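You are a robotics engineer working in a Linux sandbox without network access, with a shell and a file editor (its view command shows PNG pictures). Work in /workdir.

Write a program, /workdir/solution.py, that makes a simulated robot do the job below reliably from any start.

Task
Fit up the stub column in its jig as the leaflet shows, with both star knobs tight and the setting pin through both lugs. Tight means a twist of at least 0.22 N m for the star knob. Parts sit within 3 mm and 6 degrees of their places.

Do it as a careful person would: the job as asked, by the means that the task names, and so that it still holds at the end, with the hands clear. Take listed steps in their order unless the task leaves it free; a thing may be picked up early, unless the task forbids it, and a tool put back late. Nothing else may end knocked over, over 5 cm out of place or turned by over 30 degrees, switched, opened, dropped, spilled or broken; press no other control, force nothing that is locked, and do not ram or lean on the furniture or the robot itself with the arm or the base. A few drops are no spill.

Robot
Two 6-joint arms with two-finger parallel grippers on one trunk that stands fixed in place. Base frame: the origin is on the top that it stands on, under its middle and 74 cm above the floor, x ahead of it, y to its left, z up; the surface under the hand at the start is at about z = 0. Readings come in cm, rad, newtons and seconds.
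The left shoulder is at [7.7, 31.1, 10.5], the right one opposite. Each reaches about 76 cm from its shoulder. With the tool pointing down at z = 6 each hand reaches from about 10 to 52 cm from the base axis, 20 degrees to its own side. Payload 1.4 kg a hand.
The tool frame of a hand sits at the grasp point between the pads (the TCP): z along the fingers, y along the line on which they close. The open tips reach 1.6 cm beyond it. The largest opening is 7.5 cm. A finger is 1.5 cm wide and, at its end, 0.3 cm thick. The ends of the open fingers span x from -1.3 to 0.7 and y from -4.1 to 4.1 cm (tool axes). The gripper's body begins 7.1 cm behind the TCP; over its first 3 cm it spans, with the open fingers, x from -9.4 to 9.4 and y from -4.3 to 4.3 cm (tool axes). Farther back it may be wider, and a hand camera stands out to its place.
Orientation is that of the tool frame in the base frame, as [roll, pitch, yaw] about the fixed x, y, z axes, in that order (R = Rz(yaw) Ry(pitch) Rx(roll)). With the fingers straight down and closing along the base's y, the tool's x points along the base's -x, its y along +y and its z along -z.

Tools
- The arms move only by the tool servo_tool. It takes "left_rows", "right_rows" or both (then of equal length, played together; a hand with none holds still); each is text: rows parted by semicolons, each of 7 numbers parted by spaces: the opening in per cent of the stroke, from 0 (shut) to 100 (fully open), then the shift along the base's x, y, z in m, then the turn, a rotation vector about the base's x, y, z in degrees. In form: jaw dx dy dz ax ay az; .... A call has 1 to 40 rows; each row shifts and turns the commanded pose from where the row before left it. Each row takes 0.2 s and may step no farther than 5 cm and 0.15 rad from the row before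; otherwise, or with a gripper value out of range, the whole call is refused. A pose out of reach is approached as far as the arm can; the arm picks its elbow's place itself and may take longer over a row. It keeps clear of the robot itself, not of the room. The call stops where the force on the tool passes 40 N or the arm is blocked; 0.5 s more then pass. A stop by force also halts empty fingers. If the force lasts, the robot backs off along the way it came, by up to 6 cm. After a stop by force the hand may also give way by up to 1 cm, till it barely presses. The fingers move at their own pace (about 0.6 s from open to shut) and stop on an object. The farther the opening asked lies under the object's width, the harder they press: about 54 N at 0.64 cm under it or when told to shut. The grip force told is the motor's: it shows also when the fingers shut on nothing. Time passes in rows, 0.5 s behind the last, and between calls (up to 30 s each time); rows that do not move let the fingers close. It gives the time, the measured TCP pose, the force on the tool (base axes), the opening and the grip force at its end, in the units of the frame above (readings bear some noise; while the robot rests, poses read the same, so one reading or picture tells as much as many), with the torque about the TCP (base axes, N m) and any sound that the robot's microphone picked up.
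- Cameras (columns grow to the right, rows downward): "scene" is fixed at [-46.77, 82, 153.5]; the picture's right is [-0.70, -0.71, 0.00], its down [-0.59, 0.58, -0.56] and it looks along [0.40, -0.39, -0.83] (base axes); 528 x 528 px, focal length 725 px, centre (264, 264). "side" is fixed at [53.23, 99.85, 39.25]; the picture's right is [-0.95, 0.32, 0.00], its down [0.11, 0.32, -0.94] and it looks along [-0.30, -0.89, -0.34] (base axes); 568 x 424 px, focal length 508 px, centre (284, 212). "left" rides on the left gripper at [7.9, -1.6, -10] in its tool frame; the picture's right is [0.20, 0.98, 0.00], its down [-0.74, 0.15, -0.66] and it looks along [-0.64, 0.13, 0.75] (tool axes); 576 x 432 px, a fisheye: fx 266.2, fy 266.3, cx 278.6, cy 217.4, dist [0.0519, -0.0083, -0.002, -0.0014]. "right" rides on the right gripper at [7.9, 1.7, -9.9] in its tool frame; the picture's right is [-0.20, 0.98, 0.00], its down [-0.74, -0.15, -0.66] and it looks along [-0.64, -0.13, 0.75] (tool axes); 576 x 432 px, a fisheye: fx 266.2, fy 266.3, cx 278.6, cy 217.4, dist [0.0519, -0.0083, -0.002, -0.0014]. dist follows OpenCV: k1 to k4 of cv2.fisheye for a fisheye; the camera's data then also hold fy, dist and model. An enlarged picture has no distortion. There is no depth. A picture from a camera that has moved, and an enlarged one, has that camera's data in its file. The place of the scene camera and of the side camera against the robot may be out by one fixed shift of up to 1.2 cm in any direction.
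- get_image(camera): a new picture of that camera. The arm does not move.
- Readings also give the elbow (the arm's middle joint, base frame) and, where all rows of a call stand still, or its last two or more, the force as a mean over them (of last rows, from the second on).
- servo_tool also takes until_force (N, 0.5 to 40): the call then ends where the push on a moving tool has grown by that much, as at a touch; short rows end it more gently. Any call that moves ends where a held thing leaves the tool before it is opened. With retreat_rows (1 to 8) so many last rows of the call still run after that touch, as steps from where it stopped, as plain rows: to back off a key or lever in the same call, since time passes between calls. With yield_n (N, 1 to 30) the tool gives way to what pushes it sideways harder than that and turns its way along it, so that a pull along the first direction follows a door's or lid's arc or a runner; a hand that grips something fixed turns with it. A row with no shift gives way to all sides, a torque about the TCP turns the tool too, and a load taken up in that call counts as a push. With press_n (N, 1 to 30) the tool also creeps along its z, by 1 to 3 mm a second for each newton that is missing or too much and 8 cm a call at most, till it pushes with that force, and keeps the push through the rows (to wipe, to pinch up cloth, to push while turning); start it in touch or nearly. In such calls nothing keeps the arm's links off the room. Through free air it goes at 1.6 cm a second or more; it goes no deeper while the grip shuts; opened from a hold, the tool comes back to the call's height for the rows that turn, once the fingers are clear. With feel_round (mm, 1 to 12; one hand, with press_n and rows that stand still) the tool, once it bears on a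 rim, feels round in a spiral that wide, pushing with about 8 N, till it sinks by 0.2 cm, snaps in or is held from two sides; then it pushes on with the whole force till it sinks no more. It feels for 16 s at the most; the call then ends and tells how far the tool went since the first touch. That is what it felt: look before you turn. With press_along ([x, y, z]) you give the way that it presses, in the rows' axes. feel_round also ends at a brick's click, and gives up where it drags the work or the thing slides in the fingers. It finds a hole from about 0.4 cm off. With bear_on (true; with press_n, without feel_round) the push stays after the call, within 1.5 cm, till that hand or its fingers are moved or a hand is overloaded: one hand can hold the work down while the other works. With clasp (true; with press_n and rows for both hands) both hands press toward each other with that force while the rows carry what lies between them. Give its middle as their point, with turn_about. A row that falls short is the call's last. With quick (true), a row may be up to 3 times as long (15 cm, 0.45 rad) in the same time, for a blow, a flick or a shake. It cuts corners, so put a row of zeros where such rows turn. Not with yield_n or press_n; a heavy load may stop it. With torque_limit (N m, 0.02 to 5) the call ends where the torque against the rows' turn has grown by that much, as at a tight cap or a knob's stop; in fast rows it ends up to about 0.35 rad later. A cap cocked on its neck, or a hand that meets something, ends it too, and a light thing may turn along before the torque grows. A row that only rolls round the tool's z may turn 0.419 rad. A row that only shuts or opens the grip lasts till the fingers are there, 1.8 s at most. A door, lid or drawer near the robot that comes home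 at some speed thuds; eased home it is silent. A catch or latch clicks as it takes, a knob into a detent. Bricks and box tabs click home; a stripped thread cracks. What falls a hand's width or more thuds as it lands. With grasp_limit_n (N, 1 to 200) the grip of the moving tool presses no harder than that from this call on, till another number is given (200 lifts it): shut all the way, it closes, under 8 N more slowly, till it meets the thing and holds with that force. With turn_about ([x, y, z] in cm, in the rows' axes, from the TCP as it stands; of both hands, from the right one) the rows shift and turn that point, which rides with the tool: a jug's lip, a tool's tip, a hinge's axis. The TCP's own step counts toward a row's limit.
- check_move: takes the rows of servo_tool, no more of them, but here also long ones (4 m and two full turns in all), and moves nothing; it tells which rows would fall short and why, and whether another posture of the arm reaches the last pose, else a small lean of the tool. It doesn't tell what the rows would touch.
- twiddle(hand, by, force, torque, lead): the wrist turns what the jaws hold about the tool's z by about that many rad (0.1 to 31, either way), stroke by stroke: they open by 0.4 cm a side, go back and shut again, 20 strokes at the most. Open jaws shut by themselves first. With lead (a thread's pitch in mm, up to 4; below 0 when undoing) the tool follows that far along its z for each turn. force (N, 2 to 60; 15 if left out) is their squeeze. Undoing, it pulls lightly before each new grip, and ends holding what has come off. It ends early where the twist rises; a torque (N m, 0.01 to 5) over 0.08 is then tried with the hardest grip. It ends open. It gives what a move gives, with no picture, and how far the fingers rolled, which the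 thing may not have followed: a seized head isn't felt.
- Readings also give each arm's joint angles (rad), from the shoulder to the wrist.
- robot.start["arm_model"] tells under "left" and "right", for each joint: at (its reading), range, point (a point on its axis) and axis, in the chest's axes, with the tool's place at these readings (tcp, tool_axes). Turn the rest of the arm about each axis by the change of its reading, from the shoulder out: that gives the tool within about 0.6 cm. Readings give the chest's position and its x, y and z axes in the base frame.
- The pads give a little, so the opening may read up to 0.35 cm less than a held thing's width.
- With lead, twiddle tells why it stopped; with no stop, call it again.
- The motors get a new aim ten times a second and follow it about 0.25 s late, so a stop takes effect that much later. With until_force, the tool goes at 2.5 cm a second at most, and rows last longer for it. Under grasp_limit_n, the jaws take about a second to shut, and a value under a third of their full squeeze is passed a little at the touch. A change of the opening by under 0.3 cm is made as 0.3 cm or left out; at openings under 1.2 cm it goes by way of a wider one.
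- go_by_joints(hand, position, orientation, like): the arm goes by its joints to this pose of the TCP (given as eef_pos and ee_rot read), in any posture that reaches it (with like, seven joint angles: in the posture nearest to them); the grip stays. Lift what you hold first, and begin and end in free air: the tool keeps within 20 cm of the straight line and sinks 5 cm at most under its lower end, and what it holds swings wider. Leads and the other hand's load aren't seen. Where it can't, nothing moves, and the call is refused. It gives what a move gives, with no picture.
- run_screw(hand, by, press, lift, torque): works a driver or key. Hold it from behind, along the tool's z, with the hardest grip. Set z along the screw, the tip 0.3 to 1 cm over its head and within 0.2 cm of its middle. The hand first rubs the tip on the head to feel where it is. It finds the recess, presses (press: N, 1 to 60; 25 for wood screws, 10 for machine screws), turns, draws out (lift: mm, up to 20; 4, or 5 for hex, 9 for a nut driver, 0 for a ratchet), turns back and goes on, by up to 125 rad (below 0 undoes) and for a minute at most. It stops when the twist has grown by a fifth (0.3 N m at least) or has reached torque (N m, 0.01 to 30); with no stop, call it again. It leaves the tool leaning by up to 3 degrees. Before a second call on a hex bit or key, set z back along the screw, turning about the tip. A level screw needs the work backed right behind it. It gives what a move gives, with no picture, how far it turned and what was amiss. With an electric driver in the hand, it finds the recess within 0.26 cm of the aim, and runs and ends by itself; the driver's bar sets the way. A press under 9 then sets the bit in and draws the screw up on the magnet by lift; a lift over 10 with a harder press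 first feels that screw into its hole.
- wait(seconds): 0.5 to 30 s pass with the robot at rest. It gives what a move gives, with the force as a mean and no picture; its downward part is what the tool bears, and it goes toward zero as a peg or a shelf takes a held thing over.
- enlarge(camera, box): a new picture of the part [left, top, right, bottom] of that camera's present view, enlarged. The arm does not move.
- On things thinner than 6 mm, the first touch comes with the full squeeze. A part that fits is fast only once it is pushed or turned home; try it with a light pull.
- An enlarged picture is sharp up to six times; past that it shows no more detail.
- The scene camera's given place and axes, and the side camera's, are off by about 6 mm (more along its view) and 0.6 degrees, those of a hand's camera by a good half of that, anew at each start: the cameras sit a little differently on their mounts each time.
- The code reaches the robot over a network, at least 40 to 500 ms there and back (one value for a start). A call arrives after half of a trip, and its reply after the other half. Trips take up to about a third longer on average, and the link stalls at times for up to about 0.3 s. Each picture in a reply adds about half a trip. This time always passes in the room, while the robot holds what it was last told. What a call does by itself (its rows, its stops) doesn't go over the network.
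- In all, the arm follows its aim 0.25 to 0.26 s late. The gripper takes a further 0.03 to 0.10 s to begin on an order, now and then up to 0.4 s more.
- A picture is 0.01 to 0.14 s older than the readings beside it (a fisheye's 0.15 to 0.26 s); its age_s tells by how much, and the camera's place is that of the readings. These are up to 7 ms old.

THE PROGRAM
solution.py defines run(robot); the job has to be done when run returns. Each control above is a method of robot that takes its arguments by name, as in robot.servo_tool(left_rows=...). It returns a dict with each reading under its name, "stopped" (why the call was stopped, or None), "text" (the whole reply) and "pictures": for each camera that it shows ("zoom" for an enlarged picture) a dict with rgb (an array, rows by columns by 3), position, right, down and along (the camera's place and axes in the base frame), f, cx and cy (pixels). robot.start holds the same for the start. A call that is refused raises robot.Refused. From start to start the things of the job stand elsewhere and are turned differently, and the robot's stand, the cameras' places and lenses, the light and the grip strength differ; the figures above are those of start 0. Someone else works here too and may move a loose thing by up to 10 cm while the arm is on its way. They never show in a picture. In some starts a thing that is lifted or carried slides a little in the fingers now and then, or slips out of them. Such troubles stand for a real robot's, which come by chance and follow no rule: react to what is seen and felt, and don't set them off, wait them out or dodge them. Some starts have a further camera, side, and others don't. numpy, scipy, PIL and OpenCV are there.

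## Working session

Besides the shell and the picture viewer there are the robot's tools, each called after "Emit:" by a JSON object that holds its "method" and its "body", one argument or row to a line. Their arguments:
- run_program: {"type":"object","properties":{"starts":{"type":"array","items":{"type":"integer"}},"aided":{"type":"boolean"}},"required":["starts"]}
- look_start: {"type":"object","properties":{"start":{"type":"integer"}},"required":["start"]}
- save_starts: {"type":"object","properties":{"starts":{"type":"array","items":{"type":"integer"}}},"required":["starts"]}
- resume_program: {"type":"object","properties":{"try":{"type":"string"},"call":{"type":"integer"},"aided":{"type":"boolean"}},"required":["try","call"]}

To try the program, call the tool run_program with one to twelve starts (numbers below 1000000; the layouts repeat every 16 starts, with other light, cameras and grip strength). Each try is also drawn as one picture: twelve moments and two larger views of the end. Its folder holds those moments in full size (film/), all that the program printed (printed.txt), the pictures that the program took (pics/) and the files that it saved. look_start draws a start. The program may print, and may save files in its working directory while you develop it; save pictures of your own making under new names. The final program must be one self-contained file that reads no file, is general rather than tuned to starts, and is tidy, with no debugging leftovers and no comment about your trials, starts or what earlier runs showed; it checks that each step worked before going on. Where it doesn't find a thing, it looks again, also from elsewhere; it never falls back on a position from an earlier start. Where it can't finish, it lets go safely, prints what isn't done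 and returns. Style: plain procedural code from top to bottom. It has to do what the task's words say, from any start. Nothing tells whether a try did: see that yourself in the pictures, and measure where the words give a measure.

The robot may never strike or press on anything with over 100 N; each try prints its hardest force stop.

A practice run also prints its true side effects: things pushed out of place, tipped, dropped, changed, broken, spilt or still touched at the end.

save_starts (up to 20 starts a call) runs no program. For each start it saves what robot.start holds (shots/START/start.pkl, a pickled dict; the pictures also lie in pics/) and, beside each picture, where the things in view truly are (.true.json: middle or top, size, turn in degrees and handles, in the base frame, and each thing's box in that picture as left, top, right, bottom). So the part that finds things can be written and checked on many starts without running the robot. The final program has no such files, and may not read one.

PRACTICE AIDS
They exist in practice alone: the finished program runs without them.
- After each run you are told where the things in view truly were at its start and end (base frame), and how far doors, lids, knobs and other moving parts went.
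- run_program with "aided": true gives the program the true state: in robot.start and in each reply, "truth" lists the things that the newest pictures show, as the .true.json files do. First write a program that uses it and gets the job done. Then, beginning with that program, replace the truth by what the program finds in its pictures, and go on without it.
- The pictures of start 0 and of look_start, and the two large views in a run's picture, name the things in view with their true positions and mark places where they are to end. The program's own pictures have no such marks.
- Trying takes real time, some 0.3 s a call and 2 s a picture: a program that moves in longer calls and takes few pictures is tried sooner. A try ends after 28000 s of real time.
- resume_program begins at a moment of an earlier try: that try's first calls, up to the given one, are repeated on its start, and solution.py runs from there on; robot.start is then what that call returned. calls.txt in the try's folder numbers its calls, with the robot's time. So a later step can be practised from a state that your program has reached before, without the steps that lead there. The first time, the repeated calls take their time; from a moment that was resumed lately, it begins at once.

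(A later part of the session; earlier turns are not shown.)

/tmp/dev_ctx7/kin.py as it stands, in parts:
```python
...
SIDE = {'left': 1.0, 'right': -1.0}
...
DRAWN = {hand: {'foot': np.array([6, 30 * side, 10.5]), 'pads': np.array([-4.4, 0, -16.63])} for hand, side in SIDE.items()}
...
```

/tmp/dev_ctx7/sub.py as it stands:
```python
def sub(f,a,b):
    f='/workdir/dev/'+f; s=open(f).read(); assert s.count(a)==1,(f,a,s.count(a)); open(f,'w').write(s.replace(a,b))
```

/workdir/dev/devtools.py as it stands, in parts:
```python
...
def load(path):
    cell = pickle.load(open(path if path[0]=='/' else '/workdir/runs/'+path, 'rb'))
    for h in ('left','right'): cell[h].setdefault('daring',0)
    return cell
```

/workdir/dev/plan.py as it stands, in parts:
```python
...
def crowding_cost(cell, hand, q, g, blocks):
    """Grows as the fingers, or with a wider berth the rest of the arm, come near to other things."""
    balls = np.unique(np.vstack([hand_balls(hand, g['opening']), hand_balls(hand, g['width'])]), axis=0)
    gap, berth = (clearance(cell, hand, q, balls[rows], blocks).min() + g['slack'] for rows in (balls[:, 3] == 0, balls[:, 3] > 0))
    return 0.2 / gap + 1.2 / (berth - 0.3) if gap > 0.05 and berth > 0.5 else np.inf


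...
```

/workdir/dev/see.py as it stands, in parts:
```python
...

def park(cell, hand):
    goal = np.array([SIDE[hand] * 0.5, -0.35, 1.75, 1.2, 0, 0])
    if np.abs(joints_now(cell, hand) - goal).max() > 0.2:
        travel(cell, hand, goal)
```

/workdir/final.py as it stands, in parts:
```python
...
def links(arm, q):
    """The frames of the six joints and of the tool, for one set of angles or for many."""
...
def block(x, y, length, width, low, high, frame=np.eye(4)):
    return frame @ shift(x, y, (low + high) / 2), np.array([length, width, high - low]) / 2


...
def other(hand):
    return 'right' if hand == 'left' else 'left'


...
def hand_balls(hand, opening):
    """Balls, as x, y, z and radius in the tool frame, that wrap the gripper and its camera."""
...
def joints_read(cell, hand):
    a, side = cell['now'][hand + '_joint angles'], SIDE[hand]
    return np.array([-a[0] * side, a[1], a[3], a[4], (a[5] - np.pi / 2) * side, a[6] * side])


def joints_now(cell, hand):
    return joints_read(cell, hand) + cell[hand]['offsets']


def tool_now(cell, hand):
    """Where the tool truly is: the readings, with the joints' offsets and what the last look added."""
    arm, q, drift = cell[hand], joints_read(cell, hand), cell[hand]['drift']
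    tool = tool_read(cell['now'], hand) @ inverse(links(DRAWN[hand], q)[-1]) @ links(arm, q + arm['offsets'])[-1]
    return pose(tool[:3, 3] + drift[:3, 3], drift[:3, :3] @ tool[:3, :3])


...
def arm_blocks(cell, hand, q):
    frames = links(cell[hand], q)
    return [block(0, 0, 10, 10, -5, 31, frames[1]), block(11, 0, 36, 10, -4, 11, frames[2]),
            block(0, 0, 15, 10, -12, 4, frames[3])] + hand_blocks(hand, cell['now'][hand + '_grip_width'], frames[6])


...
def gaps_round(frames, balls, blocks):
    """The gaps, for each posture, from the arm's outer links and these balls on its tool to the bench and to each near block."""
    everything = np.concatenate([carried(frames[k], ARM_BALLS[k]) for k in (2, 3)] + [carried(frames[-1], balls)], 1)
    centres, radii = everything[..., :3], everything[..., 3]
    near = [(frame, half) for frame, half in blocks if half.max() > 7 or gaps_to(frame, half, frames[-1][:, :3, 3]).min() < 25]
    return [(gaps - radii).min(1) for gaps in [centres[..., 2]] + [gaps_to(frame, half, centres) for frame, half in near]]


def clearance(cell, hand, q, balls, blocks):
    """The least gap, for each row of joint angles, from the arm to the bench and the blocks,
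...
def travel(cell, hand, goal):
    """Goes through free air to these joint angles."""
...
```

```bash
cd /workdir; cat dev/arm.py; cat dev/t4.py; cat dev/full.py dev/head.txt dev/build.py; cat dev/T
```

```text
from parts import *

# ---------------------------------------------------------------- keeping clear
# The cell is a dict: the robot, its newest readings, the things (a scene) and each hand's calibration and load.

STROKE = 7.5
STAND = [block(0, 0, 11, 11, 0, 9), block(-3, 0, 9, 9, 9, 30), block(-8, 0, 14, 16, 30, 80)] + [
    b for side in BOTH for b in (block(6, 30 * side, 8, 8, 0, 13), block(6, 30 * side, 7.5, 20.5, 0, 1))]
SHUNNED = [block(0, 0, 12.5, 7, 0, 6.2)] + [
    b for side in BOTH for b in (block(6, 30 * side, 10.2, 10.2, 0, 12.2), block(6, 30 * side, 8.4, 23.4, 0, 7.1))]
ARM_BALLS = {1: [(0, 0, 0, 5.5), (0, 0, 5, 5), (0, 0, 10, 4.3), (0, 0, 16, 4.3), (0, 0, 21, 4.3)],
             2: [(0, 0, 0, 5.2), (5, 0, 5, 4.6), (11, 0, 6, 4), (17, 0, 6, 4), (24.5, 0, 6, 4.6)],
             3: [(0, 0, -7.4, 4.6), (4, 0, -7.4, 3.6), (-4, 0, -7.4, 3.6)]}


class Trouble(Exception):
    """A step did not work."""


def other(hand):
    return 'right' if hand == 'left' else 'left'


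def kind_of(name):
    return name.split()[0]


def hand_balls(hand, opening):
    """Balls, as x, y, z and radius in the tool frame, that wrap the gripper and its camera."""
    z = np.r_[np.arange(1.6, -2, -0.45), -2.6, -3.4, -4.4, -5.4]
    front, back, inner, outer = (np.interp(z, *np.array(FINGER).T[[0, k]]) for k in range(1, 5))
    front = np.maximum(front, 0.5)
    balls = [np.c_[x, side * (opening / 2 + y), z, 0 * z] for side in BOTH
             for x, y in ((front, inner), (front, outer), (back, inner), (back, inner + 0.3), ((front + back) / 2, outer * 0.8))]
    balls.append([(x, y, -7.4, 1.1) for x in np.linspace(-8.5, 0, 6) for y in np.linspace(-4, 4, 6)])
    balls.append([(0, side * (opening / 2 + 1.7), -6.8, 1.1) for side in BOTH])
    balls.append([(-4.4, 0, z, 3.6) for z in (-11, -14, -17)])
    balls.append([(x, -SIDE[hand] * (0.2 * x), z, r) for x, z, r in ((1, -11, 1.8), (3.5, -11, 1.5), (5.8, -11, 1.6), (8.3, -10.5, 2.1))])
    return np.vstack(balls)


def thing_balls(kind, M):
    points = []
    for frame, half in BLOCKS[kind]:
        grid = np.meshgrid(*(np.linspace(-h, h, int(np.ceil(h / 0.8)) + 1) for h in half))
        grid = np.stack(grid, -1).reshape(-1, 3)
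        points.append(apply(M @ frame, grid[(np.abs(grid) > half - 1e-6).sum(1) > 1]))
    points = np.vstack(points)
    return np.c_[points, np.zeros(len(points))]


def carried(frames, balls):
    balls = np.asarray(balls, float)
    centres = balls[:, :3] @ frames[:, :3, :3].transpose(0, 2, 1) + frames[:, None, :3, 3]
    return np.concatenate([centres, np.tile(balls[:, 3:], (len(frames), 1, 1))], 2)


def joints_read(cell, hand):
    a, side = cell['now'][hand + '_joint angles'], SIDE[hand]
    return np.array([-a[0] * side, a[1], a[3], a[4], (a[5] - np.pi / 2) * side, a[6] * side])


def joints_now(cell, hand):
    return joints_read(cell, hand) + cell[hand]['offsets']


def tool_now(cell, hand):
    """Where the tool truly is: the readings, with the joints' offsets and what the last look added."""
    arm, q, drift = cell[hand], joints_read(cell, hand), cell[hand]['drift']
    tool = tool_read(cell['now'], hand) @ inverse(links(DRAWN[hand], q)[-1]) @ links(arm, q + arm['offsets'])[-1]
    return pose(tool[:3, 3] + drift[:3, 3], drift[:3, :3] @ tool[:3, :3])


def hand_blocks(hand, opening, tool):
    """Blocks that wrap a gripper and its camera."""
    blocks = [block(-4.3, 0, 10.6, 10.4, -9, -6.3, tool), block(-4.4, 0, 7.2, 7.2, -20, -9, tool), block(5, -SIDE[hand], 11, 5, -13, -8.4, tool)]
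    for low, high in itertools.pairwise((-6.3, -4.6, -3.1, -1.8, -0.7, 0.2, 1, 1.8)):
        back, outer = (np.interp(0.7 * low + 0.3 * high, *np.array(FINGER).T[[0, k]]) for k in (2, 4))
        blocks += [block((0.45 + back) / 2, side * (opening + outer) / 2, 0.45 - back, outer, low, high, tool) for side in BOTH]
    return blocks


def arm_blocks(cell, hand, q):
    frames = links(cell[hand], q)
    return [block(0, 0, 10, 10, -5, 31, frames[1]), block(11, 0, 36, 10, -4, 11, frames[2]),
            block(0, 0, 15, 10, -12, 4, frames[3])] + hand_blocks(hand, cell['now'][hand + '_grip_width'], frames[6])


def obstacles(cell, hand=None, without=()):
    """The blocks round an arm; if its hand is named, those of the other arm and its load are among them."""
    things = cell['things']
    blocks = STAND + cell['unseen'] + (arm_blocks(cell, other(hand), joints_now(cell, other(hand))) if hand else [])
    for name in things:
        if name not in (*without, *SIDE) and things[name]['parent'] not in ([hand] if hand else SIDE):
            M = placed(things, name)
            blocks = blocks + [(M @ frame, half) for frame, half in BLOCKS[kind_of(name)]]
    return blocks


def gaps_to(frame, half, points):
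    """How far points are outside a block, given by its frame and its half sizes."""
    outside = np.abs((points - frame[:3, 3]) @ frame[:3, :3]) - half
    return np.linalg.norm(np.maximum(outside, 0), axis=-1) + np.minimum(outside.max(-1), 0)


def gaps_round(frames, balls, blocks):
    """The gaps, for each posture, from the arm's outer links and these balls on its tool to the bench and to each near block."""
    everything = np.concatenate([carried(frames[k], ARM_BALLS[k]) for k in (2, 3)] + [carried(frames[-1], balls)], 1)
    centres, radii = everything[..., :3], everything[..., 3]
    near = [(frame, half) for frame, half in blocks if half.max() > 7 or gaps_to(frame, half, frames[-1][:, :3, 3]).min() < 25]
    return [(gaps - radii).min(1) for gaps in [centres[..., 2]] + [gaps_to(frame, half, centres) for frame, half in near]]


def clearance(cell, hand, q, balls, blocks):
    """The least gap, for each row of joint angles, from the arm to the bench and the blocks,
    and to the limits that the robot keeps, by its readings, round its own body."""
    true, read = links(cell[hand], np.atleast_2d(q)), links(DRAWN[hand], np.atleast_2d(q) - cell[hand]['offsets'])
    limbs = np.concatenate([carried(read[k], ARM_BALLS[k]) for k in (1, 2)], 1)
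    own = carried(read[-1], balls[(balls[:, 3] > 0) & (balls[:, 3] < 3)])[:, :, None] - limbs[:, None] * (1, 1, 1, -1)
    own = (np.linalg.norm(own[..., :3], axis=3) - own[..., 3]).min((1, 2), initial=9) + 1.2
    return np.min(gaps_round(true, balls, blocks) + [gaps + cell[hand]['daring'] for gaps in [own] + gaps_round(read, balls, SHUNNED)[1:]], 0)


def leeway(arm, q):
    """How far the nearest joint, or its reading, is from its limit."""
    if q is None:
        return -1.0
    both = np.array([q, q - arm['offsets']])
    return np.minimum(both - LOWEST, HIGHEST - both).min() + arm['daring'] / 25


def load_balls(cell, hand):
    balls = [hand_balls(hand, cell['now'][hand + '_grip_width'])]
    for name, thing in cell['things'].items():
        if thing['parent'] == hand:
            balls.append(thing_balls(kind_of(name), thing['at']))
    return np.vstack(balls)


def between(a, b, step=0.04):
    return np.linspace(a, b, int(np.abs(b - a).max() / step) + 2)


def route(cell, hand, goal):
    """Joint angles to pass through, so that the arm and its load stay clear on the way to the goal.
    Random paths grow from both ends till two can be joined; the berth is lessened where none can."""
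    start, balls, blocks = joints_now(cell, hand), load_balls(cell, hand), obstacles(cell, hand)
    ends, rng = np.array([start, goal]), np.random.default_rng(len(cell['failures']))
    places, gaps = links(cell[hand], ends)[-1][:, :3, 3], clearance(cell, hand, ends, balls, blocks)

    def free(a, b):
        for step in (0.2, 0.03):
            q = between(a, b, step)
            away = np.linalg.norm(links(cell[hand], q)[-1][:, None, :3, 3] - places, axis=2)
            if (clearance(cell, hand, q, balls, blocks) < np.minimum(berth, (gaps - 0.15 + 0.06 * berth * away).min(1))).any():
                return False
        return True

    def length(path):
        return np.linalg.norm(np.diff(path, axis=0), axis=1).sum()

    for berth in (2.5, 1.6, 1.0):
        if free(start, goal):
            return [start, goal]
        trees, found = ([[start]], [[goal]]), []
        for count in range(500):
            side = count % 2
            path = trees[side][int(len(trees[side]) * rng.random() ** 2)]
            step = rng.normal(size=6) * (0.3, 0.25, 0.3, 0.3, 0.3, 0.4) + rng.random() * np.array([0, -0.6, 0, 0.1, 0, 0])
            q = np.clip(path[-1] + rng.uniform(0.1, 0.7 + count / 500) * step, LOWEST + 0.15, HIGHEST - 0.15)
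            if q[2] > 0.4 and free(path[-1], q):
                trees[side].append(path + [q])
                joins = sorted((path + [q] + rest[::-1] for rest in trees[1 - side]), key=length)
                found += [join[::1 - 2 * side] for join in joins[:3] if free(q, join[len(path) + 1])]
            if len(found) > 5 or found and count > 150:
                break
        if found:
            path = min(found, key=length)
            for k in range(len(path) - 2, 0, -1):
                if free(path[k - 1], path[k + 1]):
                    del path[k]
            return path
    raise Trouble(f'the {hand} arm has no clear way')


# ---------------------------------------------------------------- moving

def step_between(a, b):
    """The shift, and the turn about the TCP, from one pose to another, in the base's axes."""
    return np.r_[b[:3, 3] - a[:3, 3], Rotation.from_matrix(b[:3, :3] @ a[:3, :3].T).as_rotvec()]


def servo(cell, hand, steps, **options):
    jaw = 100 * cell[hand]['jaw'] / STROKE
    rows = [' '.join(f'{v:.5f}' for v in (jaw, *step[:3] / 100, *np.degrees(step[3:]))) for step in np.array(steps, float)]
    for first in range(0, len(rows), 40):
        try:
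            cell['now'] = cell['robot'].servo_tool(**{hand + '_rows': ';'.join(rows[first:first + 40])}, **options)
        except cell['robot'].Refused as refusal:
            note('REFUSED', refusal)
            return str(refusal)
        if cell['now']['stopped']:
            note('STOP', hand, cell['now']['stopped'], cell['now'][hand + '_wrist_force'], cell['now'][hand + '_eef_pos'])
            break
    cell['things'][hand]['at'] = tool_now(cell, hand)
    return cell['now']['stopped']


def eased(count):
    """From 0 to 1 in so many gentle steps, and one more to come to rest."""
    t = np.r_[np.linspace(0, 1, count + 1), 1]
    return t * t * (3 - 2 * t)


def travel(cell, hand, goal):
    """Goes through free air to these joint angles."""
    if leeway(cell[hand], goal) < -0.01:
        raise Trouble(f'the {hand} arm falls short')
    cell[hand]['drift'] = np.eye(4)
    path = np.array(route(cell, hand, goal)) - cell[hand]['offsets']
    # The arm sags more as it stretches, so each leg is short and begins from a new reading.
    legs = [np.linspace(a, b, int(np.abs(b - a)[1:3].max() / 0.5) + 2)[1:] for a, b in zip(path, path[1:])]
    for stop in np.vstack(legs):
        start = joints_read(cell, hand)
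        tools = links(DRAWN[hand], np.linspace(start, stop, 21))[-1]
        pace = np.abs([step_between(a, b) for a, b in zip(tools, tools[1:])])
        count = int(30 * max(np.linalg.norm(pace[:, :3], axis=1).max() / 3.5, np.linalg.norm(pace[:, 3:], axis=1).max() / 0.13)) + 3
        tools = links(DRAWN[hand], start + eased(count)[:, None] * (stop - start))[-1]
        if servo(cell, hand, [step_between(a, b) for a, b in zip(tools, tools[1:])]):
            raise Trouble(f'the {hand} arm was stopped on its way')
    reach = np.linalg.norm(tool_now(cell, hand)[:2, 3] - DRAWN[hand]['foot'][:2])
    cell[hand]['drift'] = shift(z=-0.015 * max(reach - 30, 0))


def come_to_rest(cell, hand):
    for _ in range(8):
        before = cell['now'][hand + '_eef_pos']
        cell['now'] = cell['robot'].wait(seconds=0.5)
        if np.linalg.norm(np.subtract(cell['now'][hand + '_eef_pos'], before)) < 0.04:
            break
        note('   swings', np.subtract(cell['now'][hand + '_eef_pos'], before))
    cell['things'][hand]['at'] = tool_now(cell, hand)


def step_to(cell, hand, tool):
    """The step of the readings that takes the true tool to this pose."""
    step = step_between(tool_now(cell, hand), tool)
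    read, true = jacobian(DRAWN[hand], joints_read(cell, hand)), jacobian(cell[hand], joints_now(cell, hand))
    weights = np.array([1, 1, 1, 20, 20, 20])
    A = true * weights[:, None]
    return step + (read - true) @ np.linalg.solve(A.T @ A + 0.5 * np.eye(6), A.T @ (step * weights))


def glide(cell, hand, tool, speed=1.0, **options):
    """Goes straight to a pose close by, by so many cm a row."""
    step = step_to(cell, hand, tool)
    count = int(1.5 * max(np.linalg.norm(step[:3]) / speed, np.linalg.norm(step[3:]) / 0.06)) + 1
    return servo(cell, hand, np.diff(eased(count))[:, None] * step, **options)


def sweep(cell, hand, tools, **options):
    """Moves the tool as from each of these poses to the next."""
    drift = cell[hand]['drift']
    q = [joints_for(cell[hand], pose(M[:3, 3] - drift[:3, 3], drift[:3, :3].T @ M[:3, :3])) for M in tools]
    if any(angles is None for angles in q):
        raise Trouble(f'the {hand} arm falls short')
    tools = links(DRAWN[hand], np.array(q) - cell[hand]['offsets'])[-1]
    return servo(cell, hand, [step_between(a, b) for a, b in zip(tools, tools[1:])] + [np.zeros(6)], **options)


def rise(cell, hand, height, rows=3):
    return servo(cell, hand, np.outer(np.diff(eased(rows)), (0, 0, height, 0, 0, 0)))


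def miss(cell, hand, tool, point=(0, 0, 0)):
    """How far, in cm and degrees, a point of the tool is from where this pose would put it."""
    step = step_between(tool_now(cell, hand) @ shift(*point), tool @ shift(*point))
    return np.linalg.norm(step[:3]), np.degrees(np.linalg.norm(step[3:]))


def held_up(cell, hand, start, sent, most):
    """Tells whether the tool has fallen so far short of the steps sent since a reading, and if so eases off."""
    lost = (sent - step_between(start, tool_read(cell['now'], hand)))[:3] @ unit(sent[:3] + 1e-9)
    if lost > most:
        note('   held up', lost, sent)
        servo(cell, hand, np.outer([-0.4, -0.3, 0], sent * min(lost / np.linalg.norm(sent[:3]), 1)))
    return lost > most


def settle(cell, hand, tool, within=0.1, point=(0, 0, 0), tries=6):
    """Goes to a pose close by and nudges the tool until it rests there in spite of the joints' friction."""
    far, turned = miss(cell, hand, tool)
    start, sent = tool_read(cell['now'], hand), step_to(cell, hand, tool)
    if far > 0.8 or turned > 4:
        if glide(cell, hand, tool, 0.8):
            raise Trouble(f'something is in the way of the {hand} hand')
        if held_up(cell, hand, start, sent, 1 + 0.1 * far):
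            return
    start, sent = tool_read(cell['now'], hand), np.zeros(6)
    for _ in range(tries):
        far, turned = miss(cell, hand, tool, point)
        step = step_to(cell, hand, tool)
        if far < within and turned < 0.2 + 6 * within or far > 5 or turned > 14:
            return
        sent += 0.9 * step
        if servo(cell, hand, np.outer([0.5, 0.4, 0, 0], step)) or held_up(cell, hand, start, sent, 0.75):
            return


def open_to(cell, hand, opening, **options):
    cell[hand]['jaw'] = float(np.clip(opening, 0, STROKE))
    servo(cell, hand, np.zeros((3, 6)), **options)
    return cell['now'][hand + '_grip_width']
from plan import *
import json,glob,sys
JP={0:(32,15),1:(32,-1),2:(32,24),3:(32,25),4:(27,5),5:(32,15),6:(30.4,4.5),7:(31.4,5),8:(32,15),9:(32,15),10:(32,5),11:(33,25),12:(31,-5.5),13:(39.8,15.6),14:(32,15),15:(32,15)}
def layout(i):
    class R: start=pickle.load(open(f'/workdir/shots/{i}/start.pkl','rb'))
    cell=new_cell(R); cell['unseen']=[]; cell['bench']=((GROUND[...,0]>0)&(GROUND[...,0]<70)&(abs(GROUND[...,1])<55)).astype(np.uint8)
    th={}
    for f in glob.glob(f'/workdir/shots/{i}/pics/*.true.json'):
        for t in json.load(open(f))['things']: th[(t['name'],tuple(t['centre']))]=t
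    L=lambda n:[flat(*t['centre'][:2],0,t['yaw']) for t in th.values() if t['name']==n]
    T=cell['things']; J=flat(*JP[i],0,-45 if i==13 else 0); T.update(group(cell,'jig',J))
    T.update(group(cell,'rest',L('plate rest')[0]))
    T.update(group(cell,'holder',L('setting pin')[0]@turn('z',90)@shift(-4.25,5.5)))
    T.update(group(cell,'leaflet',flat(43,-13,0,-6) if i==12 else J@shift(22,0)))
    T.update(group(cell,'post',L('square post')[0]))
    for k in(0,1): T.update(group(cell,f'strap {k+1}',L('clamp strap')[k])); T.update(group(cell,f'knob {k+1}',L('star knob')[k]))
    for h in SIDE: cell[h]['offsets']=np.array([0,0,0,float(os.environ.get('J4',0)),0,float(os.environ.get('J6',0))])
    return cell
def play(cell,upto=None):
    T=cell['things']; out=[]
    for kind,goals in GOALS.items():
        if kind==upto: break
        names=[n for n in T if kind_of(n)==kind]; goals=list(goals)
        while goals:
            k=int(np.argmax([min(choose(cell,n,g).get('cost',np.inf) for n in names) for g in goals])); goal=goals.pop(k)
            stops=goals if kind=='gusset' else []
            p,n=min(((choose(cell,n,goal),n) for n in names),key=lambda e:e[0].get('cost',np.inf))
            if p.get('cost',np.inf)>9: p,n=min(((choose(cell,n,goal,stops),n) for n in names),key=lambda e:e[0].get('cost',np.inf))
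            names.remove(n); s=''
            for leg in range(3):
                if not p: s+='FAIL'; break
                s+=f"{p['hand'][0]}{p['grip']['lean']}{'/%d'%p['to']['stroke'] if p['to']['stroke'] else ''}({p['cost']:.0f})"
                if p['place'] is goal: break
                T[n].update(p['place']); s+='>' if p['place']['parent'] else '_'; p=choose(cell,n,goal,stops)
            T[n].update(parent=goal['parent'],at=goal['at']); out.append(kind[:2]+':'+s)
    return out
if __name__=='__main__':
  for i in (map(int,sys.argv[1:]) if sys.argv[1:] else range(16)):
    t0=time.time(); print(i,' '.join(play(layout(i))),f'{time.time()-t0:.0f}s',flush=True)
import os; os.environ["OPENBLAS_NUM_THREADS"]="1"
import sys; sys.path.insert(0,'/workdir/dev')
from handle import *
from devtools import *
import traceback
def run(robot):
    cell=new_cell(Counted(robot))
    try:
        survey(cell)
        checkpoint(cell,'survey')
        fit_up(cell)
    except Exception as e:
        note(traceback.format_exc()); checkpoint(cell,'fail'); print('FAIL',repr(e))
"""Fits up the stub column: sole, straps, star knobs, post, gussets, head, lugs and setting pin.

The hand cameras find each thing by fitting its known edges to their pictures. The same fits calibrate the arms
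on the jig, guide every grip and every seating, and check each step. Lengths are in cm and angles in degrees,
but for joint angles and twists, which are in rad.
"""
import contextlib
import itertools
import os

os.environ['OPENBLAS_NUM_THREADS'] = '1'

import cv2
import numpy as np
from scipy.optimize import least_squares
from scipy.spatial.transform import Rotation

cv2.setNumThreads(1)
# builds /workdir/final.py: one tidy file without the practice-only lines
import ast, re, sys
HEAD = open('/workdir/dev/head.txt').read()
parts = []
for name in 'geo kin track parts arm see find plan handle'.split():
    text = open(f'/workdir/dev/{name}.py').read()
    text = re.sub(r'#DEV\{.*?#DEV\}\n', '', text, flags=re.S)
    lines, drop = text.split('\n'), set()
    for n in ast.walk(ast.parse(text)):
        dev = isinstance(n, ast.Expr) and isinstance(n.value, ast.Call) and getattr(n.value.func, 'id', '') in ('note', 'checkpoint', 'keep')
        dev |= isinstance(n, ast.Assign) and ast.unparse(n.targets[0]) == "cell['plan']"
        dev |= isinstance(n, (ast.Import, ast.ImportFrom))
        if dev:
            drop |= set(range(n.lineno - 1, n.end_lineno))
    parts.append('\n'.join(l for k, l in enumerate(lines) if k not in drop).strip('\n'))
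text = HEAD + '\n\n' + '\n\n\n'.join(parts) + '\n'
text = re.sub(r'except (\S+) as trouble:\n(?![^\n]*trouble)', r'except \1:\n', text)
tree = ast.parse(text)
open('/workdir/final.py', 'w').write(text)
names = [n.id for n in ast.walk(tree) if isinstance(n, ast.Name) and isinstance(n.ctx, ast.Load)]
for n in tree.body:
    tops = [n.name] if isinstance(n, (ast.FunctionDef, ast.ClassDef)) else [t.id for t in ast.walk(n) if isinstance(t, ast.Name) and isinstance(t.ctx, ast.Store) and t.id.isupper()]
    for t in tops:
        if t not in names and t != 'run': print('unused', t)
    if isinstance(n, ast.FunctionDef):
        stored = {t.id for t in ast.walk(n) if isinstance(t, ast.Name) and isinstance(t.ctx, ast.Store)} | {a.arg for a in n.args.args}
        for t in stored - {t.id for t in ast.walk(n) if isinstance(t, ast.Name) and isinstance(t.ctx, ast.Load)} - {'_'}: print('unused local', n.name, t)
print([w for w in ('note', 'snap', 'keep(', 'checkpoint') if re.search(r'\b' + re.escape(w) + r'\(?' , text) and w + '(' in text], len(text.split('\n')), 'lines; longest', max(map(len, text.split('\n'))))
#!/bin/bash
# T RUN : one line of counts for each start, and its troubles
for d in /workdir/runs/$1_*; do f=$d/log.txt
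echo "$(basename $d) MB $(grep -o 'MB [0-9]*' $f | tail -1 | cut -c4-) retries $(grep -c '^  seat [1-9]' $f) slid $(grep -c '^SLID' $f) stops $(grep -c '^STOP' $f) hunts $(grep -c '^RECOGNISE' $f) drag $(grep -c '^DRAG\|^FETCH' $f) meet $(grep -c '^MEET' $f) picks $(grep -c '^PICK' $f) touch $(grep -c '^TOUCH' $f) torque $(grep '^  torque' $f | awk '$2>0.52{printf "%s ",$2}') | $(grep '^TRUE' $f | tail -1 | sed 's/np.float64//g' | cut -c1-5,6-200 | python -c "
import sys,re; print(' '.join(f'{float(x):.2f}' for x in re.findall(r'-?\d+\.\d*',sys.stdin.read())))")"
grep '^TROUBLE' $f | cut -c9-90 | sort | uniq -c; cat $d/printed.txt; done
```

```bash
cd /workdir; cat dev/kin.py; cat dev/parts.py | sed -n 60,118p
```

```text
from geo import *

# ---------------------------------------------------------------- the arms

SIDE = {'left': 1.0, 'right': -1.0}
DOWN = pose(rotation=np.diag([-1.0, 1.0, -1.0]))
UPPER_ARM, FOREARM, WRIST = 26.4, (24.5, 6.0), 7.4
DRAWN = {hand: {'foot': np.array([6, 30 * side, 10.5]), 'pads': np.array([-4.4, 0, -16.63])} for hand, side in SIDE.items()}
LOWEST = np.array([-2.5, -1.536, 0.035, -1.536, -1.536, -2.06])
HIGHEST = np.array([2.5, 2.059, 3.054, 1.536, 1.536, 2.06])


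def spin(axis, angle):
    i, j = (axis + 1) % 3, (axis + 2) % 3
    M = np.zeros(np.shape(angle) + (4, 4))
    M[..., axis, axis] = M[..., 3, 3] = 1
    M[..., i, i] = M[..., j, j] = np.cos(angle)
    M[..., j, i] = np.sin(angle)
    M[..., i, j] = -M[..., j, i]
    return M


def links(arm, q):
    """The frames of the six joints and of the tool, for one set of angles or for many."""
    frames = [pose(arm['foot']) @ spin(2, q[..., 0])]
    frames.append(frames[-1] @ shift(2) @ spin(1, q[..., 1]))
    frames.append(frames[-1] @ shift(z=UPPER_ARM) @ spin(1, q[..., 2] - np.pi / 2))
    frames.append(frames[-1] @ shift(FOREARM[0], 0, FOREARM[1]) @ spin(1, q[..., 3] - np.pi / 2))
    frames.append(frames[-1] @ shift(z=-WRIST) @ spin(0, q[..., 4]))
    frames.append(frames[-1] @ spin(2, q[..., 5]))
    return frames + [frames[-1] @ pose(arm['pads']) @ DOWN]


def jacobian(arm, q):
    frames = links(arm, q)
    axes = np.array([frame[:3, axis] for frame, axis in zip(frames, (2, 1, 1, 1, 0, 2))])
    levers = frames[-1][:3, 3] - np.array([frame[:3, 3] for frame in frames[:6]])
    return np.vstack([np.cross(axes, levers).T, axes.T])


def joints_for(arm, tool):
    """The joint angles for a tool pose, limits aside; None beyond the arm's length."""
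    wrist = tool @ DOWN @ pose(-arm['pads'])
    x, y, z = wrist[:3, 3] - arm['foot']
    yaw = np.arctan2(y, x)
    R = spin(2, -yaw)[:3, :3] @ wrist[:3, :3]
    pitch = np.arctan2(R[0, 2], R[2, 2])
    r, z = np.hypot(x, y) - 2 + WRIST * np.sin(pitch), z + WRIST * np.cos(pitch)
    forearm = np.hypot(*FOREARM)
    cosine = (r * r + z * z - UPPER_ARM ** 2 - forearm ** 2) / (2 * UPPER_ARM * forearm)
    if abs(cosine) > 1:
        return None
    bend = np.arccos(cosine)
    shoulder = np.arctan2(r, z) - np.arctan2(forearm * np.sin(bend), UPPER_ARM + forearm * cosine)
    elbow = bend + np.arctan2(FOREARM[1], FOREARM[0])
    return np.array([yaw, shoulder, elbow, pitch + np.pi - shoulder - elbow,
                     -np.arcsin(np.clip(R[1, 2], -1, 1)), np.arctan2(R[1, 0], R[1, 1])])


def aimed(position, heading, lean=0.0):
    """A tool pose whose camera looks toward the heading; the fingers lean forward from straight down."""
    return flat(*position, heading) @ turn('y', -lean) @ DOWN


def tool_read(reply, hand):
    return pose(reply[hand + '_eef_pos'], Rotation.from_euler('xyz', reply[hand + '_ee_rot']).as_matrix())
    """An upright plate whose profile begins and ends on its foot, with a tab below."""
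    half = [(tab / 2 - 0.05, -0.56), (tab / 2, -0.42), (tab / 2, 0)]
    under = [(-x, z) for x, z in half[::-1]] + half
    return moved(prism(under + profile, -0.29, 0.29, holes), UPRIGHT)


MESH = {
    'jig': jig_mesh(), 'holder': holder_mesh(), 'rest': rest_mesh(),
    'leaflet': moved(prism(oblong(0, 0, 0.3, 42), 0, 30), inverse(BOARD)),
    'sole': sole_mesh(), 'head': head_mesh(), 'post': post_mesh(), 'knob': knob_mesh(),
    'strap': prism(oblong(0, 0, 7, 2.4, 0.2), 0, 1, [circle(0, 0, 0.58)]),
    'gusset': tabbed([(1.8, 0), (1.8, 1.15), (-0.3, 6), (-1.9, 6), (-1.9, 0.6), (-1.3, 0)], 1.9),
    'lug': tabbed([(2.2, 0), (2.2, 4.1), (1.9, 4.4), (-1.9, 4.4), (-2.2, 4.1), (-2.2, 0)], 2.3, [circle(0, 2.6, 0.7)]),
    'pin': moved(lathe(0, 0, [(0.35, -4.5), (0.627, -3.6), (0.627, 3.6), (0.35, 4.5)], 24), turn('y', 90))}


def middle_of(kind):
    corners = MESH[kind]['edges'][:, 0]
    return (corners.min(0) + corners.max(0)) / 2


def skin(kind, M):
    """Points all along the edges of a thing at a pose."""
    return apply(M, np.linspace(*MESH[kind]['edges'].transpose(1, 0, 2), 8).reshape(-1, 3))


def block(x, y, length, width, low, high, frame=np.eye(4)):
    return frame @ shift(x, y, (low + high) / 2), np.array([length, width, high - low]) / 2


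BLOCKS = {
    'jig': [block(0, 0, 19, 30, 0, 2)] + [b for a in BOTH for b in (
        block(a * 4.8, -a * 4.8, 1.2, 1.2, 2, 3.7), block(a * 4.5, a * 9, 1, 1, 2, 4.6), block(a * 4.5, a * 12.1, 3.6, 1.8, 2, 3.2))],
    'holder': [block(0, 0, 15.5, 20, 0, 2)] + [b for a in BOTH for b in (
        block(4.25 + a * 2.3, -5.5, 0.8, 4, 2, 2.8), block(4.25 + a * 2.3, -5.5, 0.8, 2.7, 2.8, 3.2))],
    'rest': [block(0, 0, 15, 23.5, 0, 0.8)] + [block(a * 3.05, 0, 1, 22.5, 0.8, 2) for a in BOTH],
    'leaflet': [block(5, 0, 11, 43, 0, 31, inverse(BOARD)), block(10, 0, 20, 43, 0, 1)],
    'sole': [block(0, 0, 13, 13, 0, 0.6)], 'head': [block(0, 0, 9.4, 5.6, 0, 0.6)],
    'post': [block(0, 0, 5, 5, 0, 10), block(0, 0, 5, 2, 10, 10.6)],
    'knob': [block(0, 0, 3.8, 3.8, 0, 2.4)], 'strap': [block(0, 0, 7, 2.4, 0, 1)],
    'gusset': [block(-0.05, 0, 3.7, 0.6, -0.6, 2.5), block(-0.35, 0, 3.1, 0.6, 2.5, 4.2), block(-0.7, 0, 2.4, 0.6, 4.2, 6)],
    'lug': [block(0, 0, 4.4, 0.6, -0.6, 4.4)], 'pin': [block(0, 0, 9, 1.2, -0.6, 0.6)]}

# A finger's sections in the tool frame: z, front, back, and its inner and outer side beyond the opening.
FINGER = [(-6.3, 0.55, -7.9, 0.4, 2.7), (-3.3, 0.42, -5.18, 0.216, 1.646), (-1.09, 0.37, -3.2, 0.085, 0.76),
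          (0.2, 0.36, -2.03, 0.005, 0.538), (1.6, 0.37, -0.756, 0.0, 0.285)]
PALM = prism(oblong(-4.3, 0, 10.6, 9.8), -16, -6.3)


def fingers_mesh(opening, spare=0.0):
    fingers = []
    for side in BOTH:
        rings = []
        for z, front, back, inner, outer in FINGER:
            ring = [(back - spare, inner - spare), (front + spare, inner - spare),
                    (front + spare, outer + spare), (back - spare, inner + 0.25 + spare)]
            rings.append([(x, side * (opening / 2 + y), z + spare) for x, y in ring[::side]])
        fingers.append(loft(rings))
    return joined(fingers)
```

```bash
cd /workdir; grep -n 'PICK pin\|TROUBLE\|STOP\|held up\|DONE pin' runs/043_start307/log.txt | cut -c1-330 | tail -20; cd dev; (time python t4.py 2 3 11) 2>&1 | tail -8
```

```text
1151:   held up 0.85 [-0.47  0.63  0.67  0.03 -0.01  0.02]
1156:   held up 0.86 [-0.68  0.54  0.3  -0.    0.01  0.01]
1161:   held up 0.77 [-0.58  0.44  0.47  0.01  0.01  0.02]
1210:   held up 0.82 [ 0.82 -0.12  0.47  0.01 -0.02 -0.  ]
1389:   held up 0.81 [ 0.2  -0.05 -0.57 -0.01  0.   -0.  ]
1420:TROUBLE the right arm falls short None 
1551:PICK pin right lean 45 cost 3.72 t 2500.9
1596:   held up 0.91 [-0.21  0.86  0.25  0.01  0.01 -0.01]
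1601:TROUBLE something holds the pin up None 
1620:   held up 0.94 [-0.04  0.94 -0.    0.01  0.02 -0.01]
1625:TROUBLE something holds the pin up None 
1644:   held up 1.32 [ 0.05  1.12 -0.71  0.    0.02 -0.02]
1649:TROUBLE something holds the pin up None 
1692:PICK pin right lean 32 cost 6.32 t 2646.0
1700:   held up 1.02 [ 0.02 -0.93 -0.54 -0.03  0.01 -0.01]
1705:   held up 1.0 [-0.08 -0.8  -0.65 -0.03  0.01 -0.01]
1709:   held up 1.02 [-0.14 -0.83 -0.65 -0.03  0.01 -0.  ]
1713:   held up 1.03 [-0.11 -0.82 -0.66 -0.03  0.01  0.  ]
1811:DONE pin t 2771.2
1824:   held up 0.83 [-0.34 -0.19  0.65  0.01  0.    0.01]
2 so:l0(2) st:l0(2) st:l40(13)_l0(3) kn:l0/120(3) kn:r36(9)_l0/120(4) po:l15(2) gu:l45(8)>l0(5) gu:l45(4) gu:r45(3) gu:l45(5) he:l12(4) lu:r58(5) lu:r52(5) pi:l45(2) 32s
3 so:l0(2) st:l0(2) st:l12(3) kn:l0/120(3) kn:l24/120(8) po:l45(2) gu:l38(8) gu:l0(4) gu:l0(5) gu:r0(8)_r45(3) he:l12(4) lu:r58(5) lu:r58(6) pi:r45(4) 29s
11 so:l0(2) st:l0(2) st:l0(2) kn:l0/120(3) kn:l24/120(8) po:l45(5) gu:l0(8)_l45(3) gu:l0(4) gu:l0(5) gu:r12(8)_l0(4) he:l0(3) lu:r58(5) lu:l0(10)_r58(6) pi:r32(4) 33s

real	1m35.509s
user	1m34.127s
sys	0m0.148s
```

```bash
cd /workdir; sed -n 1575,1700p runs/043_start307/log.txt | cut -c1-200 | grep -v 'moved\|swings' | head -70; grep -n 'call' runs/043_start307/log.txt | tail -8 | cut -c1-150
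```

```text
   slide 2.95 0.12 -43.21 49.75
   slide 3.25 0.03 -33.68 49.75
look 272 pin pinn=0.84/113 hand [0. 0. 0. 0. 0. 0.]
look 273 head jigg=0.69/254 head=0.57/48 pinn=0.59/19 hand [-0.06  0.04  0.06  0.22 -0.14  0.27]
   slide 0.25 0.18 -27.7 52.97
   slide 0.55 0.13 -33.6 52.97
   slide 0.85 0.1 -41.3 52.97
   slide 1.15 0.12 -37.88 52.97
   slide 1.45 0.04 -64.46 52.97
   slide 1.75 0.05 -58.92 52.97
   slide 2.05 0.06 -57.41 52.97
   slide 2.35 0.03 -57.57 52.97
   slide 2.65 0.04 -49.62 52.97
   slide 2.95 0.03 -42.14 52.97
   slide 3.25 0.06 -38.79 52.97
look 274 pin pinn=0.83/124 hand [0. 0. 0. 0. 0. 0.]
== checkpoint carried pin call 1691 time 2540.4 MB 416
   held up 0.91 [-0.21  0.86  0.25  0.01  0.01 -0.01]
look 275 head jigg=0.73/220 head=0.66/86 pinn=0.75/90 hand [-0.06  0.01 -0.04  0.03  0.03 -0.01]
  lined 1.68 1.64 [-7.42 -1.61 -0.5  -1.54  0.07  0.55]
TROUBLE something holds the pin up None 
== checkpoint trouble 2 call 1697 time 2545.3 MB 416
look 276 head jigg=0.72/249 head=0.63/54 pinn=0.63/18 hand [-0.09  0.05  0.06  0.26 -0.12  0.31]
   slide 0.25 0.4 -0.06 53.99
   slide 0.55 0.2 -24.34 53.99
   slide 0.85 0.13 -39.91 53.99
   slide 1.15 0.11 -43.98 53.99
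   slide 1.45 0.03 -59.62 53.99
   slide 1.75 0.04 -63.06 53.99
   slide 2.05 0.03 -60.14 53.99
   slide 2.35 0.01 -61.05 53.99
   slide 2.65 0.03 -48.51 53.99
   slide 2.95 0.01 -46.97 53.99
   slide 3.25 0.1 -34.98 53.99
look 277 pin pinn=0.83/126 hand [0. 0. 0. 0. 0. 0.]
== checkpoint carried pin call 1704 time 2552.6 MB 416
   held up 0.94 [-0.04  0.94 -0.    0.01  0.02 -0.01]
look 278 head jigg=0.74/210 head=0.73/126 pinn=0.80/114 hand [-0.03  0.03 -0.04 -0.03  0.02 -0.02]
  lined 1.29 2.24 [-7.67 -1.29  0.38 -1.12 -1.1   1.6 ]
TROUBLE something holds the pin up None 
== checkpoint trouble 3 call 1710 time 2557.3 MB 416
look 279 head jigg=0.70/244 head=0.67/63 pinn=0.58/18 hand [-0.13  0.07  0.08  0.25 -0.17  0.28]
   slide 0.25 0.19 -26.9 57.72
   slide 0.55 0.23 -23.32 57.72
   slide 0.85 0.17 -33.27 57.72
   slide 1.15 0.13 -40.75 57.72
   slide 1.45 0.08 -51.96 57.72
   slide 1.75 0.05 -58.4 57.72
   slide 2.05 0.03 -60.11 57.72
   slide 2.35 0.04 -55.72 57.72
   slide 2.65 0.01 -53.25 57.72
   slide 2.95 0.03 -42.1 57.72
   slide 3.25 0.02 -43.77 57.72
look 280 pin pinn=0.85/127 hand [0. 0. 0. 0. 0. 0.]
== checkpoint carried pin call 1717 time 2564.4 MB 416
   held up 1.32 [ 0.05  1.12 -0.71  0.    0.02 -0.02]
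look 281 head jigg=0.71/207 head=0.73/180 pinn=0.84/115 hand [-0.01 -0.   -0.07 -0.02 -0.01 -0.04]
  lined 1.51 2.34 [-7.86 -0.99  1.11 -0.6  -1.16  1.95]
TROUBLE something holds the pin up None 
== checkpoint trouble 4 call 1722 time 2568.4 MB 416
  stand 0.3
  stand 0.58
  stand 0.95
  stand 1.26
  stand 1.52
  stand 1.8
  stand 2.13
  stand 2.32
  stand 2.67
  stand 3.05
1595:== checkpoint carried pin call 1691 time 2540.4 MB 416
1602:== checkpoint trouble 2 call 1697 time 2545.3 MB 416
1619:== checkpoint carried pin call 1704 time 2552.6 MB 416
1626:== checkpoint trouble 3 call 1710 time 2557.3 MB 416
1643:== checkpoint carried pin call 1717 time 2564.4 MB 416
1650:== checkpoint trouble 4 call 1722 time 2568.4 MB 416
1750:== checkpoint carried pin call 1833 time 2712.0 MB 416
1812:== checkpoint pin call 1896 time 2771.2 MB 416
```

```bash
cd /workdir/dev; cat devtools.py | head -40; cat > /tmp/p1.py <<'E'
import sys; sys.path.insert(0,'/workdir/dev')
from handle import *
from devtools import load
for f in ('trouble 2','trouble 4','pin'):
    cell=load(f'/workdir/runs/043_start307/cell_{f}.pkl'.replace(' ','_')) if 1 else 0
    q=joints_now(cell,'right'); balls=hand_balls('right',1.2)
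    fr=links(cell['left'],joints_now(cell,'left'))
    print(f, joints_now(cell,'left').round(2), q.round(2), tool_now(cell,'right')[:3,3].round(1))
    for b in arm_blocks(cell,'left',joints_now(cell,'left'))[:3]:
        print('  ',[g.round(2) for g in gaps_round(links(cell['right'],q[None]),balls,[b])])
    print('   shunned',[g.round(2) for g in gaps_round(links(DRAWN['right'],joints_read(cell,'right')[None]),balls,SHUNNED)], clearance(cell,'right',q,balls,[]))
E
ls /workdir/runs/043_start307/*.pkl | tail -12; python /tmp/p1.py
```

```text
# dev only: call counting, checkpoints, overlays
import pickle, copy, os, glob, cv2, numpy as np
class Counted:
    def __init__(self, robot, calls=0):
        self._r, self.calls, self.start, self.Refused = robot, calls, robot.start, robot.Refused
    def __getattr__(self, name):
        f = getattr(self._r, name)
        def call(**kw):
            self.calls += 1
            return f(**kw)
        return call
def slim(picture):
    return {k: v for k, v in picture.items() if k not in ('gradients', 'maps')}
def checkpoint(cell, label):
    c = {k: v for k, v in cell.items() if k != 'robot'}
    c['views'] = [dict({k: v for k, v in s.items() if k != 'colours'}, picture=slim(s['picture'])) for s in cell['views']]
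    c['now'] = {k: v for k, v in cell['now'].items() if k != 'pictures'}
    c['calls'] = cell['robot'].calls
    pickle.dump(c, open(f'cell_{label}.pkl'.replace(' ', ''), 'wb'))
    with open('log.txt', 'a') as f: print('== checkpoint', label, 'call', c['calls'], 'time', cell['now']['time'], 'MB', __import__('resource').getrusage(0).ru_maxrss//1024, file=f)
def restore(robot, path):
    cell = pickle.load(open(path, 'rb'))
    cell['robot'] = Counted(robot, cell['calls'])
    from parts import MESH
    for h in ('left','right'): cell[h].setdefault('daring',0)
    for n, t in cell['things'].items():
        if t['mesh'] is not None: t['mesh'] = MESH[n.split()[0]]
    from plan import GOALS, ALIKE, inverse
    for n, (kind, k) in cell['done'].items():
        t = cell['things'][n]
        if kind != 'knob' and 'home' not in t:
            t['home'] = min((GOALS[kind][k]['at'] @ a for a in ALIKE[kind]), key=lambda M: np.abs(M - t['at']).sum())
    return cell
def load(path):
    cell = pickle.load(open(path if path[0]=='/' else '/workdir/runs/'+path, 'rb'))
    for h in ('left','right'): cell[h].setdefault('daring',0)
    return cell
/workdir/runs/043_start307/cell_lug2.pkl
/workdir/runs/043_start307/cell_pin.pkl
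/workdir/runs/043_start307/cell_post.pkl
/workdir/runs/043_start307/cell_sole.pkl
/workdir/runs/043_start307/cell_strap1.pkl
/workdir/runs/043_start307/cell_strap2.pkl
/workdir/runs/043_start307/cell_survey.pkl
/workdir/runs/043_start307/cell_trouble0.pkl
/workdir/runs/043_start307/cell_trouble1.pkl
/workdir/runs/043_start307/cell_trouble2.pkl
/workdir/runs/043_start307/cell_trouble3.pkl
/workdir/runs/043_start307/cell_trouble4.pklTraceback (most recent call last):
  File "/tmp/p1.py", line 5, in <module>
    cell=load(f'/workdir/runs/043_start307/cell_{f}.pkl'.replace(' ','_')) if 1 else 0
         ~~~~^^^^^^^^^^^^^^^^^^^^^^^^^^^^^^^^^^^^^^^^^^^^^^^^^^^^^^^^^^^^^
  File "/workdir/dev/devtools.py", line 35, in load
    cell = pickle.load(open(path if path[0]=='/' else '/workdir/runs/'+path, 'rb'))
                       ~~~~^^^^^^^^^^^^^^^^^^^^^^^^^^^^^^^^^^^^^^^^^^^^^^^^^^^^^^^
FileNotFoundError: [Errno 2] No such file or directory: '/workdir/runs/043_start307/cell_trouble_2.pkl'
```

```bash
cd /workdir/dev; sed -i "s/replace(' ','_')/replace(' ','')/" /tmp/p1.py; python /tmp/p1.py
```

```text
trouble 2 [ 0.51 -0.35  1.75  1.21 -0.01 -0.  ] [ 1.42  0.63  1.12  0.79 -0.71 -1.39] [20.3 23.6 14.4]
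   [array([13.08]), array([-1.47])]
   [array([13.08]), array([3.95])]
   [array([13.08]), array([11.3])]
   shunned [array([13.01]), array([20.26]), array([3.08]), array([8.13])] [3.08]
trouble 4 [ 0.51 -0.35  1.75  1.21 -0.01 -0.  ] [ 1.43  0.59  1.12  0.8  -0.72 -1.39] [19.8 23.3 16. ]
   [array([14.68]), array([-1.34])]
   [array([14.68]), array([3.87])]
   [array([14.68]), array([11.29])]
   shunned [array([14.6]), array([20.61]), array([4.52]), array([9.53])] [4.52]
pin [ 0.51 -0.35  1.75  1.21 -0.01 -0.  ] [ 1.2   0.42  1.44  0.39 -0.28 -1.31] [25.2 22.7 17.3]
   [array([15.72]), array([4.5])]
   [array([15.72]), array([10.44])]
   [array([15.72]), array([12.73])]
   shunned [array([15.4]), array([22.34]), array([9.33]), array([13.68])] [9.33]
```

```bash
cd /workdir/dev; cat > /tmp/e1.py <<'E'
import sys; sys.path.insert(0,'/workdir/dev')
from sub import sub
sub('see.py','''def park(cell, hand):
    goal = np.array([SIDE[hand] * 0.5, -0.35, 1.75, 1.2, 0, 0])
    if np.abs(joints_now(cell, hand) - goal).max() > 0.2:
        travel(cell, hand, goal)''','''def park(cell, hand):
    if np.abs(joints_now(cell, hand) - PARKED[hand]).max() > 0.2:
        travel(cell, hand, PARKED[hand])''')
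sub('kin.py','''LOWEST =''','''PARKED = {hand: np.array([0.5 * side, -0.35, 1.75, 1.2, 0, 0]) for hand, side in SIDE.items()}
LOWEST =''')
sub('plan.py','''    """Grows as the fingers, or with a wider berth the rest of the arm, come near to other things."""
''','''    """Grows as the fingers, or with a wider berth the rest of the arm, come near to other things or to the parked arm."""
    blocks = blocks + [block(0, 0, 8, 8, -5, 31, links(DRAWN[other(hand)], PARKED[other(hand)])[1])]
''')
E
python /tmp/e1.py; (python t4.py 0 1 2 3 4 5 6 7 > /tmp/t4a.txt 2>&1 &) ; python t4.py 8 9 10 11 12 13 14 15 > /tmp/t4b.txt 2>&1; sleep 20; cat /tmp/t4a.txt /tmp/t4b.txt
```

```text
0 so:l0(2) st:l-15(4) st:l24(4) kn:r36(8)_l0/120(4) kn:r0/120(4) po:l15(2) gu:l0(4) gu:r38(4) gu:l45(3) gu:r0(7)_l45(3) he:l12(3) lu:r45(3) lu:r45(3) pi:r45(3) 29s
1 so:l0(2) st:l0(3) st:l12(4) kn:r24/120(8) kn:r0/120(3) po:l45(3) gu:r0(12)_r7(8) gu:r45(6)>l45(3) gu:r0(7)_r45(3) gu:r0(8)_r38(4) he:l24(4) lu:r30(2) lu:r30(3) pi:r45(3) 37s
2 so:l0(2) st:l0(2) st:l40(13)_l0(3) kn:l0/120(3) kn:r36(9)_l0/120(4) po:l15(2) gu:l45(8)>l0(5) gu:l45(4) gu:r45(3) gu:l45(5) he:l12(4) lu:r58(5) lu:r52(5) pi:l45(2) 33s
3 so:l0(2) st:l0(2) st:l12(3) kn:l0/120(3) kn:l24/120(8) po:l45(2) gu:l38(8) gu:l0(4) gu:l0(5) gu:r0(8)_r45(3) he:l12(4) lu:r58(5) lu:r58(6) pi:r32(4) 30s
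4 so:l0(2) st:l0(2) st:l0(3) kn:r0/120(3) kn:l0/120(3) po:l15(2) gu:r45(7)>l0(5) gu:r45(7)>l45(4) gu:r45(3) gu:r45(2) he:l12(3) lu:r30(2) lu:r30(2) pi:r0(5) 36s
5 so:l0(2) st:l0(4) st:l24(4) kn:l12/120(5) kn:r0/120(4) po:l15(2) gu:l-10(9) gu:l45(3) gu:r45(3) gu:r45(2) he:l12(3) lu:r45(3) lu:r45(3) pi:r45(3) 29s
6 so:l0(2) st:l12(3) st:r24(5) kn:l12/120(6) kn:r0/120(3) po:l15(2) gu:r0(9)_l0(5) gu:r0(8)_l45(3) gu:r-12(9)_r45(3) gu:r-12(9)_r45(3) he:l12(3) lu:r30(3) lu:r30(6) pi:r0(5) 46s
7 so:l0(2) st:l0(2) st:FAIL kn:l0/120(3) kn:l0/120(4) po:l30(2) gu:r0(9)_l0(5) gu:r0(7)_l45(3) gu:r0(7)_r45(3) gu:r0(10)_l0(5) he:l12(3) lu:r30(3) lu:r30(3) pi:r0(5) 42s
8 so:l0(2) st:l0(2) st:l12(3) kn:l0/120(5) kn:r36(8)_l0/120(4) po:l15(2) gu:l45(8)>l0(5) gu:l45(3) gu:l45(3) gu:r38(5) he:l12(3) lu:r45(3) lu:l30(3) pi:r45(3) 28s
9 so:l0(2) st:l0(2) st:l0(3) kn:l0/120(3) kn:r36(8)_l0/120(4) po:l30(2) gu:l45(8)>l0(5) gu:l45(3) gu:l45(3) gu:r38(5) he:l12(3) lu:r45(3) lu:l30(3) pi:r45(3) 32s
10 so:l0(2) st:l12(2) st:l0(3) kn:r-14(8)_l0/120(3) kn:r-14/120(7) po:l15(2) gu:r45(9)>l0(7) gu:r45(5)>l45(3) gu:r45(3) gu:r45(2) he:l12(3) lu:r30(2) lu:r30(2) pi:r45(3) 37s
11 so:l0(2) st:l0(2) st:l0(2) kn:l0/120(3) kn:l24/120(8) po:l45(5) gu:l0(8)_l45(3) gu:l0(4) gu:l0(5) gu:r12(8)_l0(4) he:l0(3) lu:r58(5) lu:l0(10)_r58(6) pi:l32(4) 34s
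12 so:l0(2) st:l24(3) st:r24(4) kn:l0/120(3) kn:r0/120(3) po:l30(2) gu:r0(9)_r0(5) gu:r38(9)>l45(3) gu:r0(9)_l45(4) gu:r0(9)_r38(4) he:l24(4) lu:r30(2) lu:r30(3) pi:r45(3) 38s
13 so:l10(3) st:l24(3) st:FAIL kn:r0(8)_l12/120(5) kn:l24/120(7) po:FAIL gu:l45(11)>l0(8) gu:l45(9)>l0(6) gu:l45(4) gu:l12(8)_l45(3) he:l36(5) lu:r45(4) lu:r45(4) pi:l45(2) 44s
14 so:l0(2) st:l0(2) st:l0(2) kn:l0/120(4) kn:r24/120(8) po:l30(2) gu:l-10(9) gu:r45(6)>l45(3) gu:r45(3) gu:r45(2) he:l12(3) lu:r45(3) lu:r45(3) pi:r45(3) 28s
15 so:l0(2) st:l0(3) st:l12(2) kn:l0/120(3) kn:r0/120(4) po:l45(2) gu:l45(7)>l0(5) gu:l45(2) gu:r45(2) gu:l45(2) he:l12(3) lu:r45(3) lu:r45(3) pi:l45(2) 32s
```

```bash
cd /workdir; cp dev/full.py solution.py; rm -rf runs/03[0-6]_*/snaps; df -h /workdir | tail -1
```

```text
/dev/vda        252G   41G   41G  50% /
```

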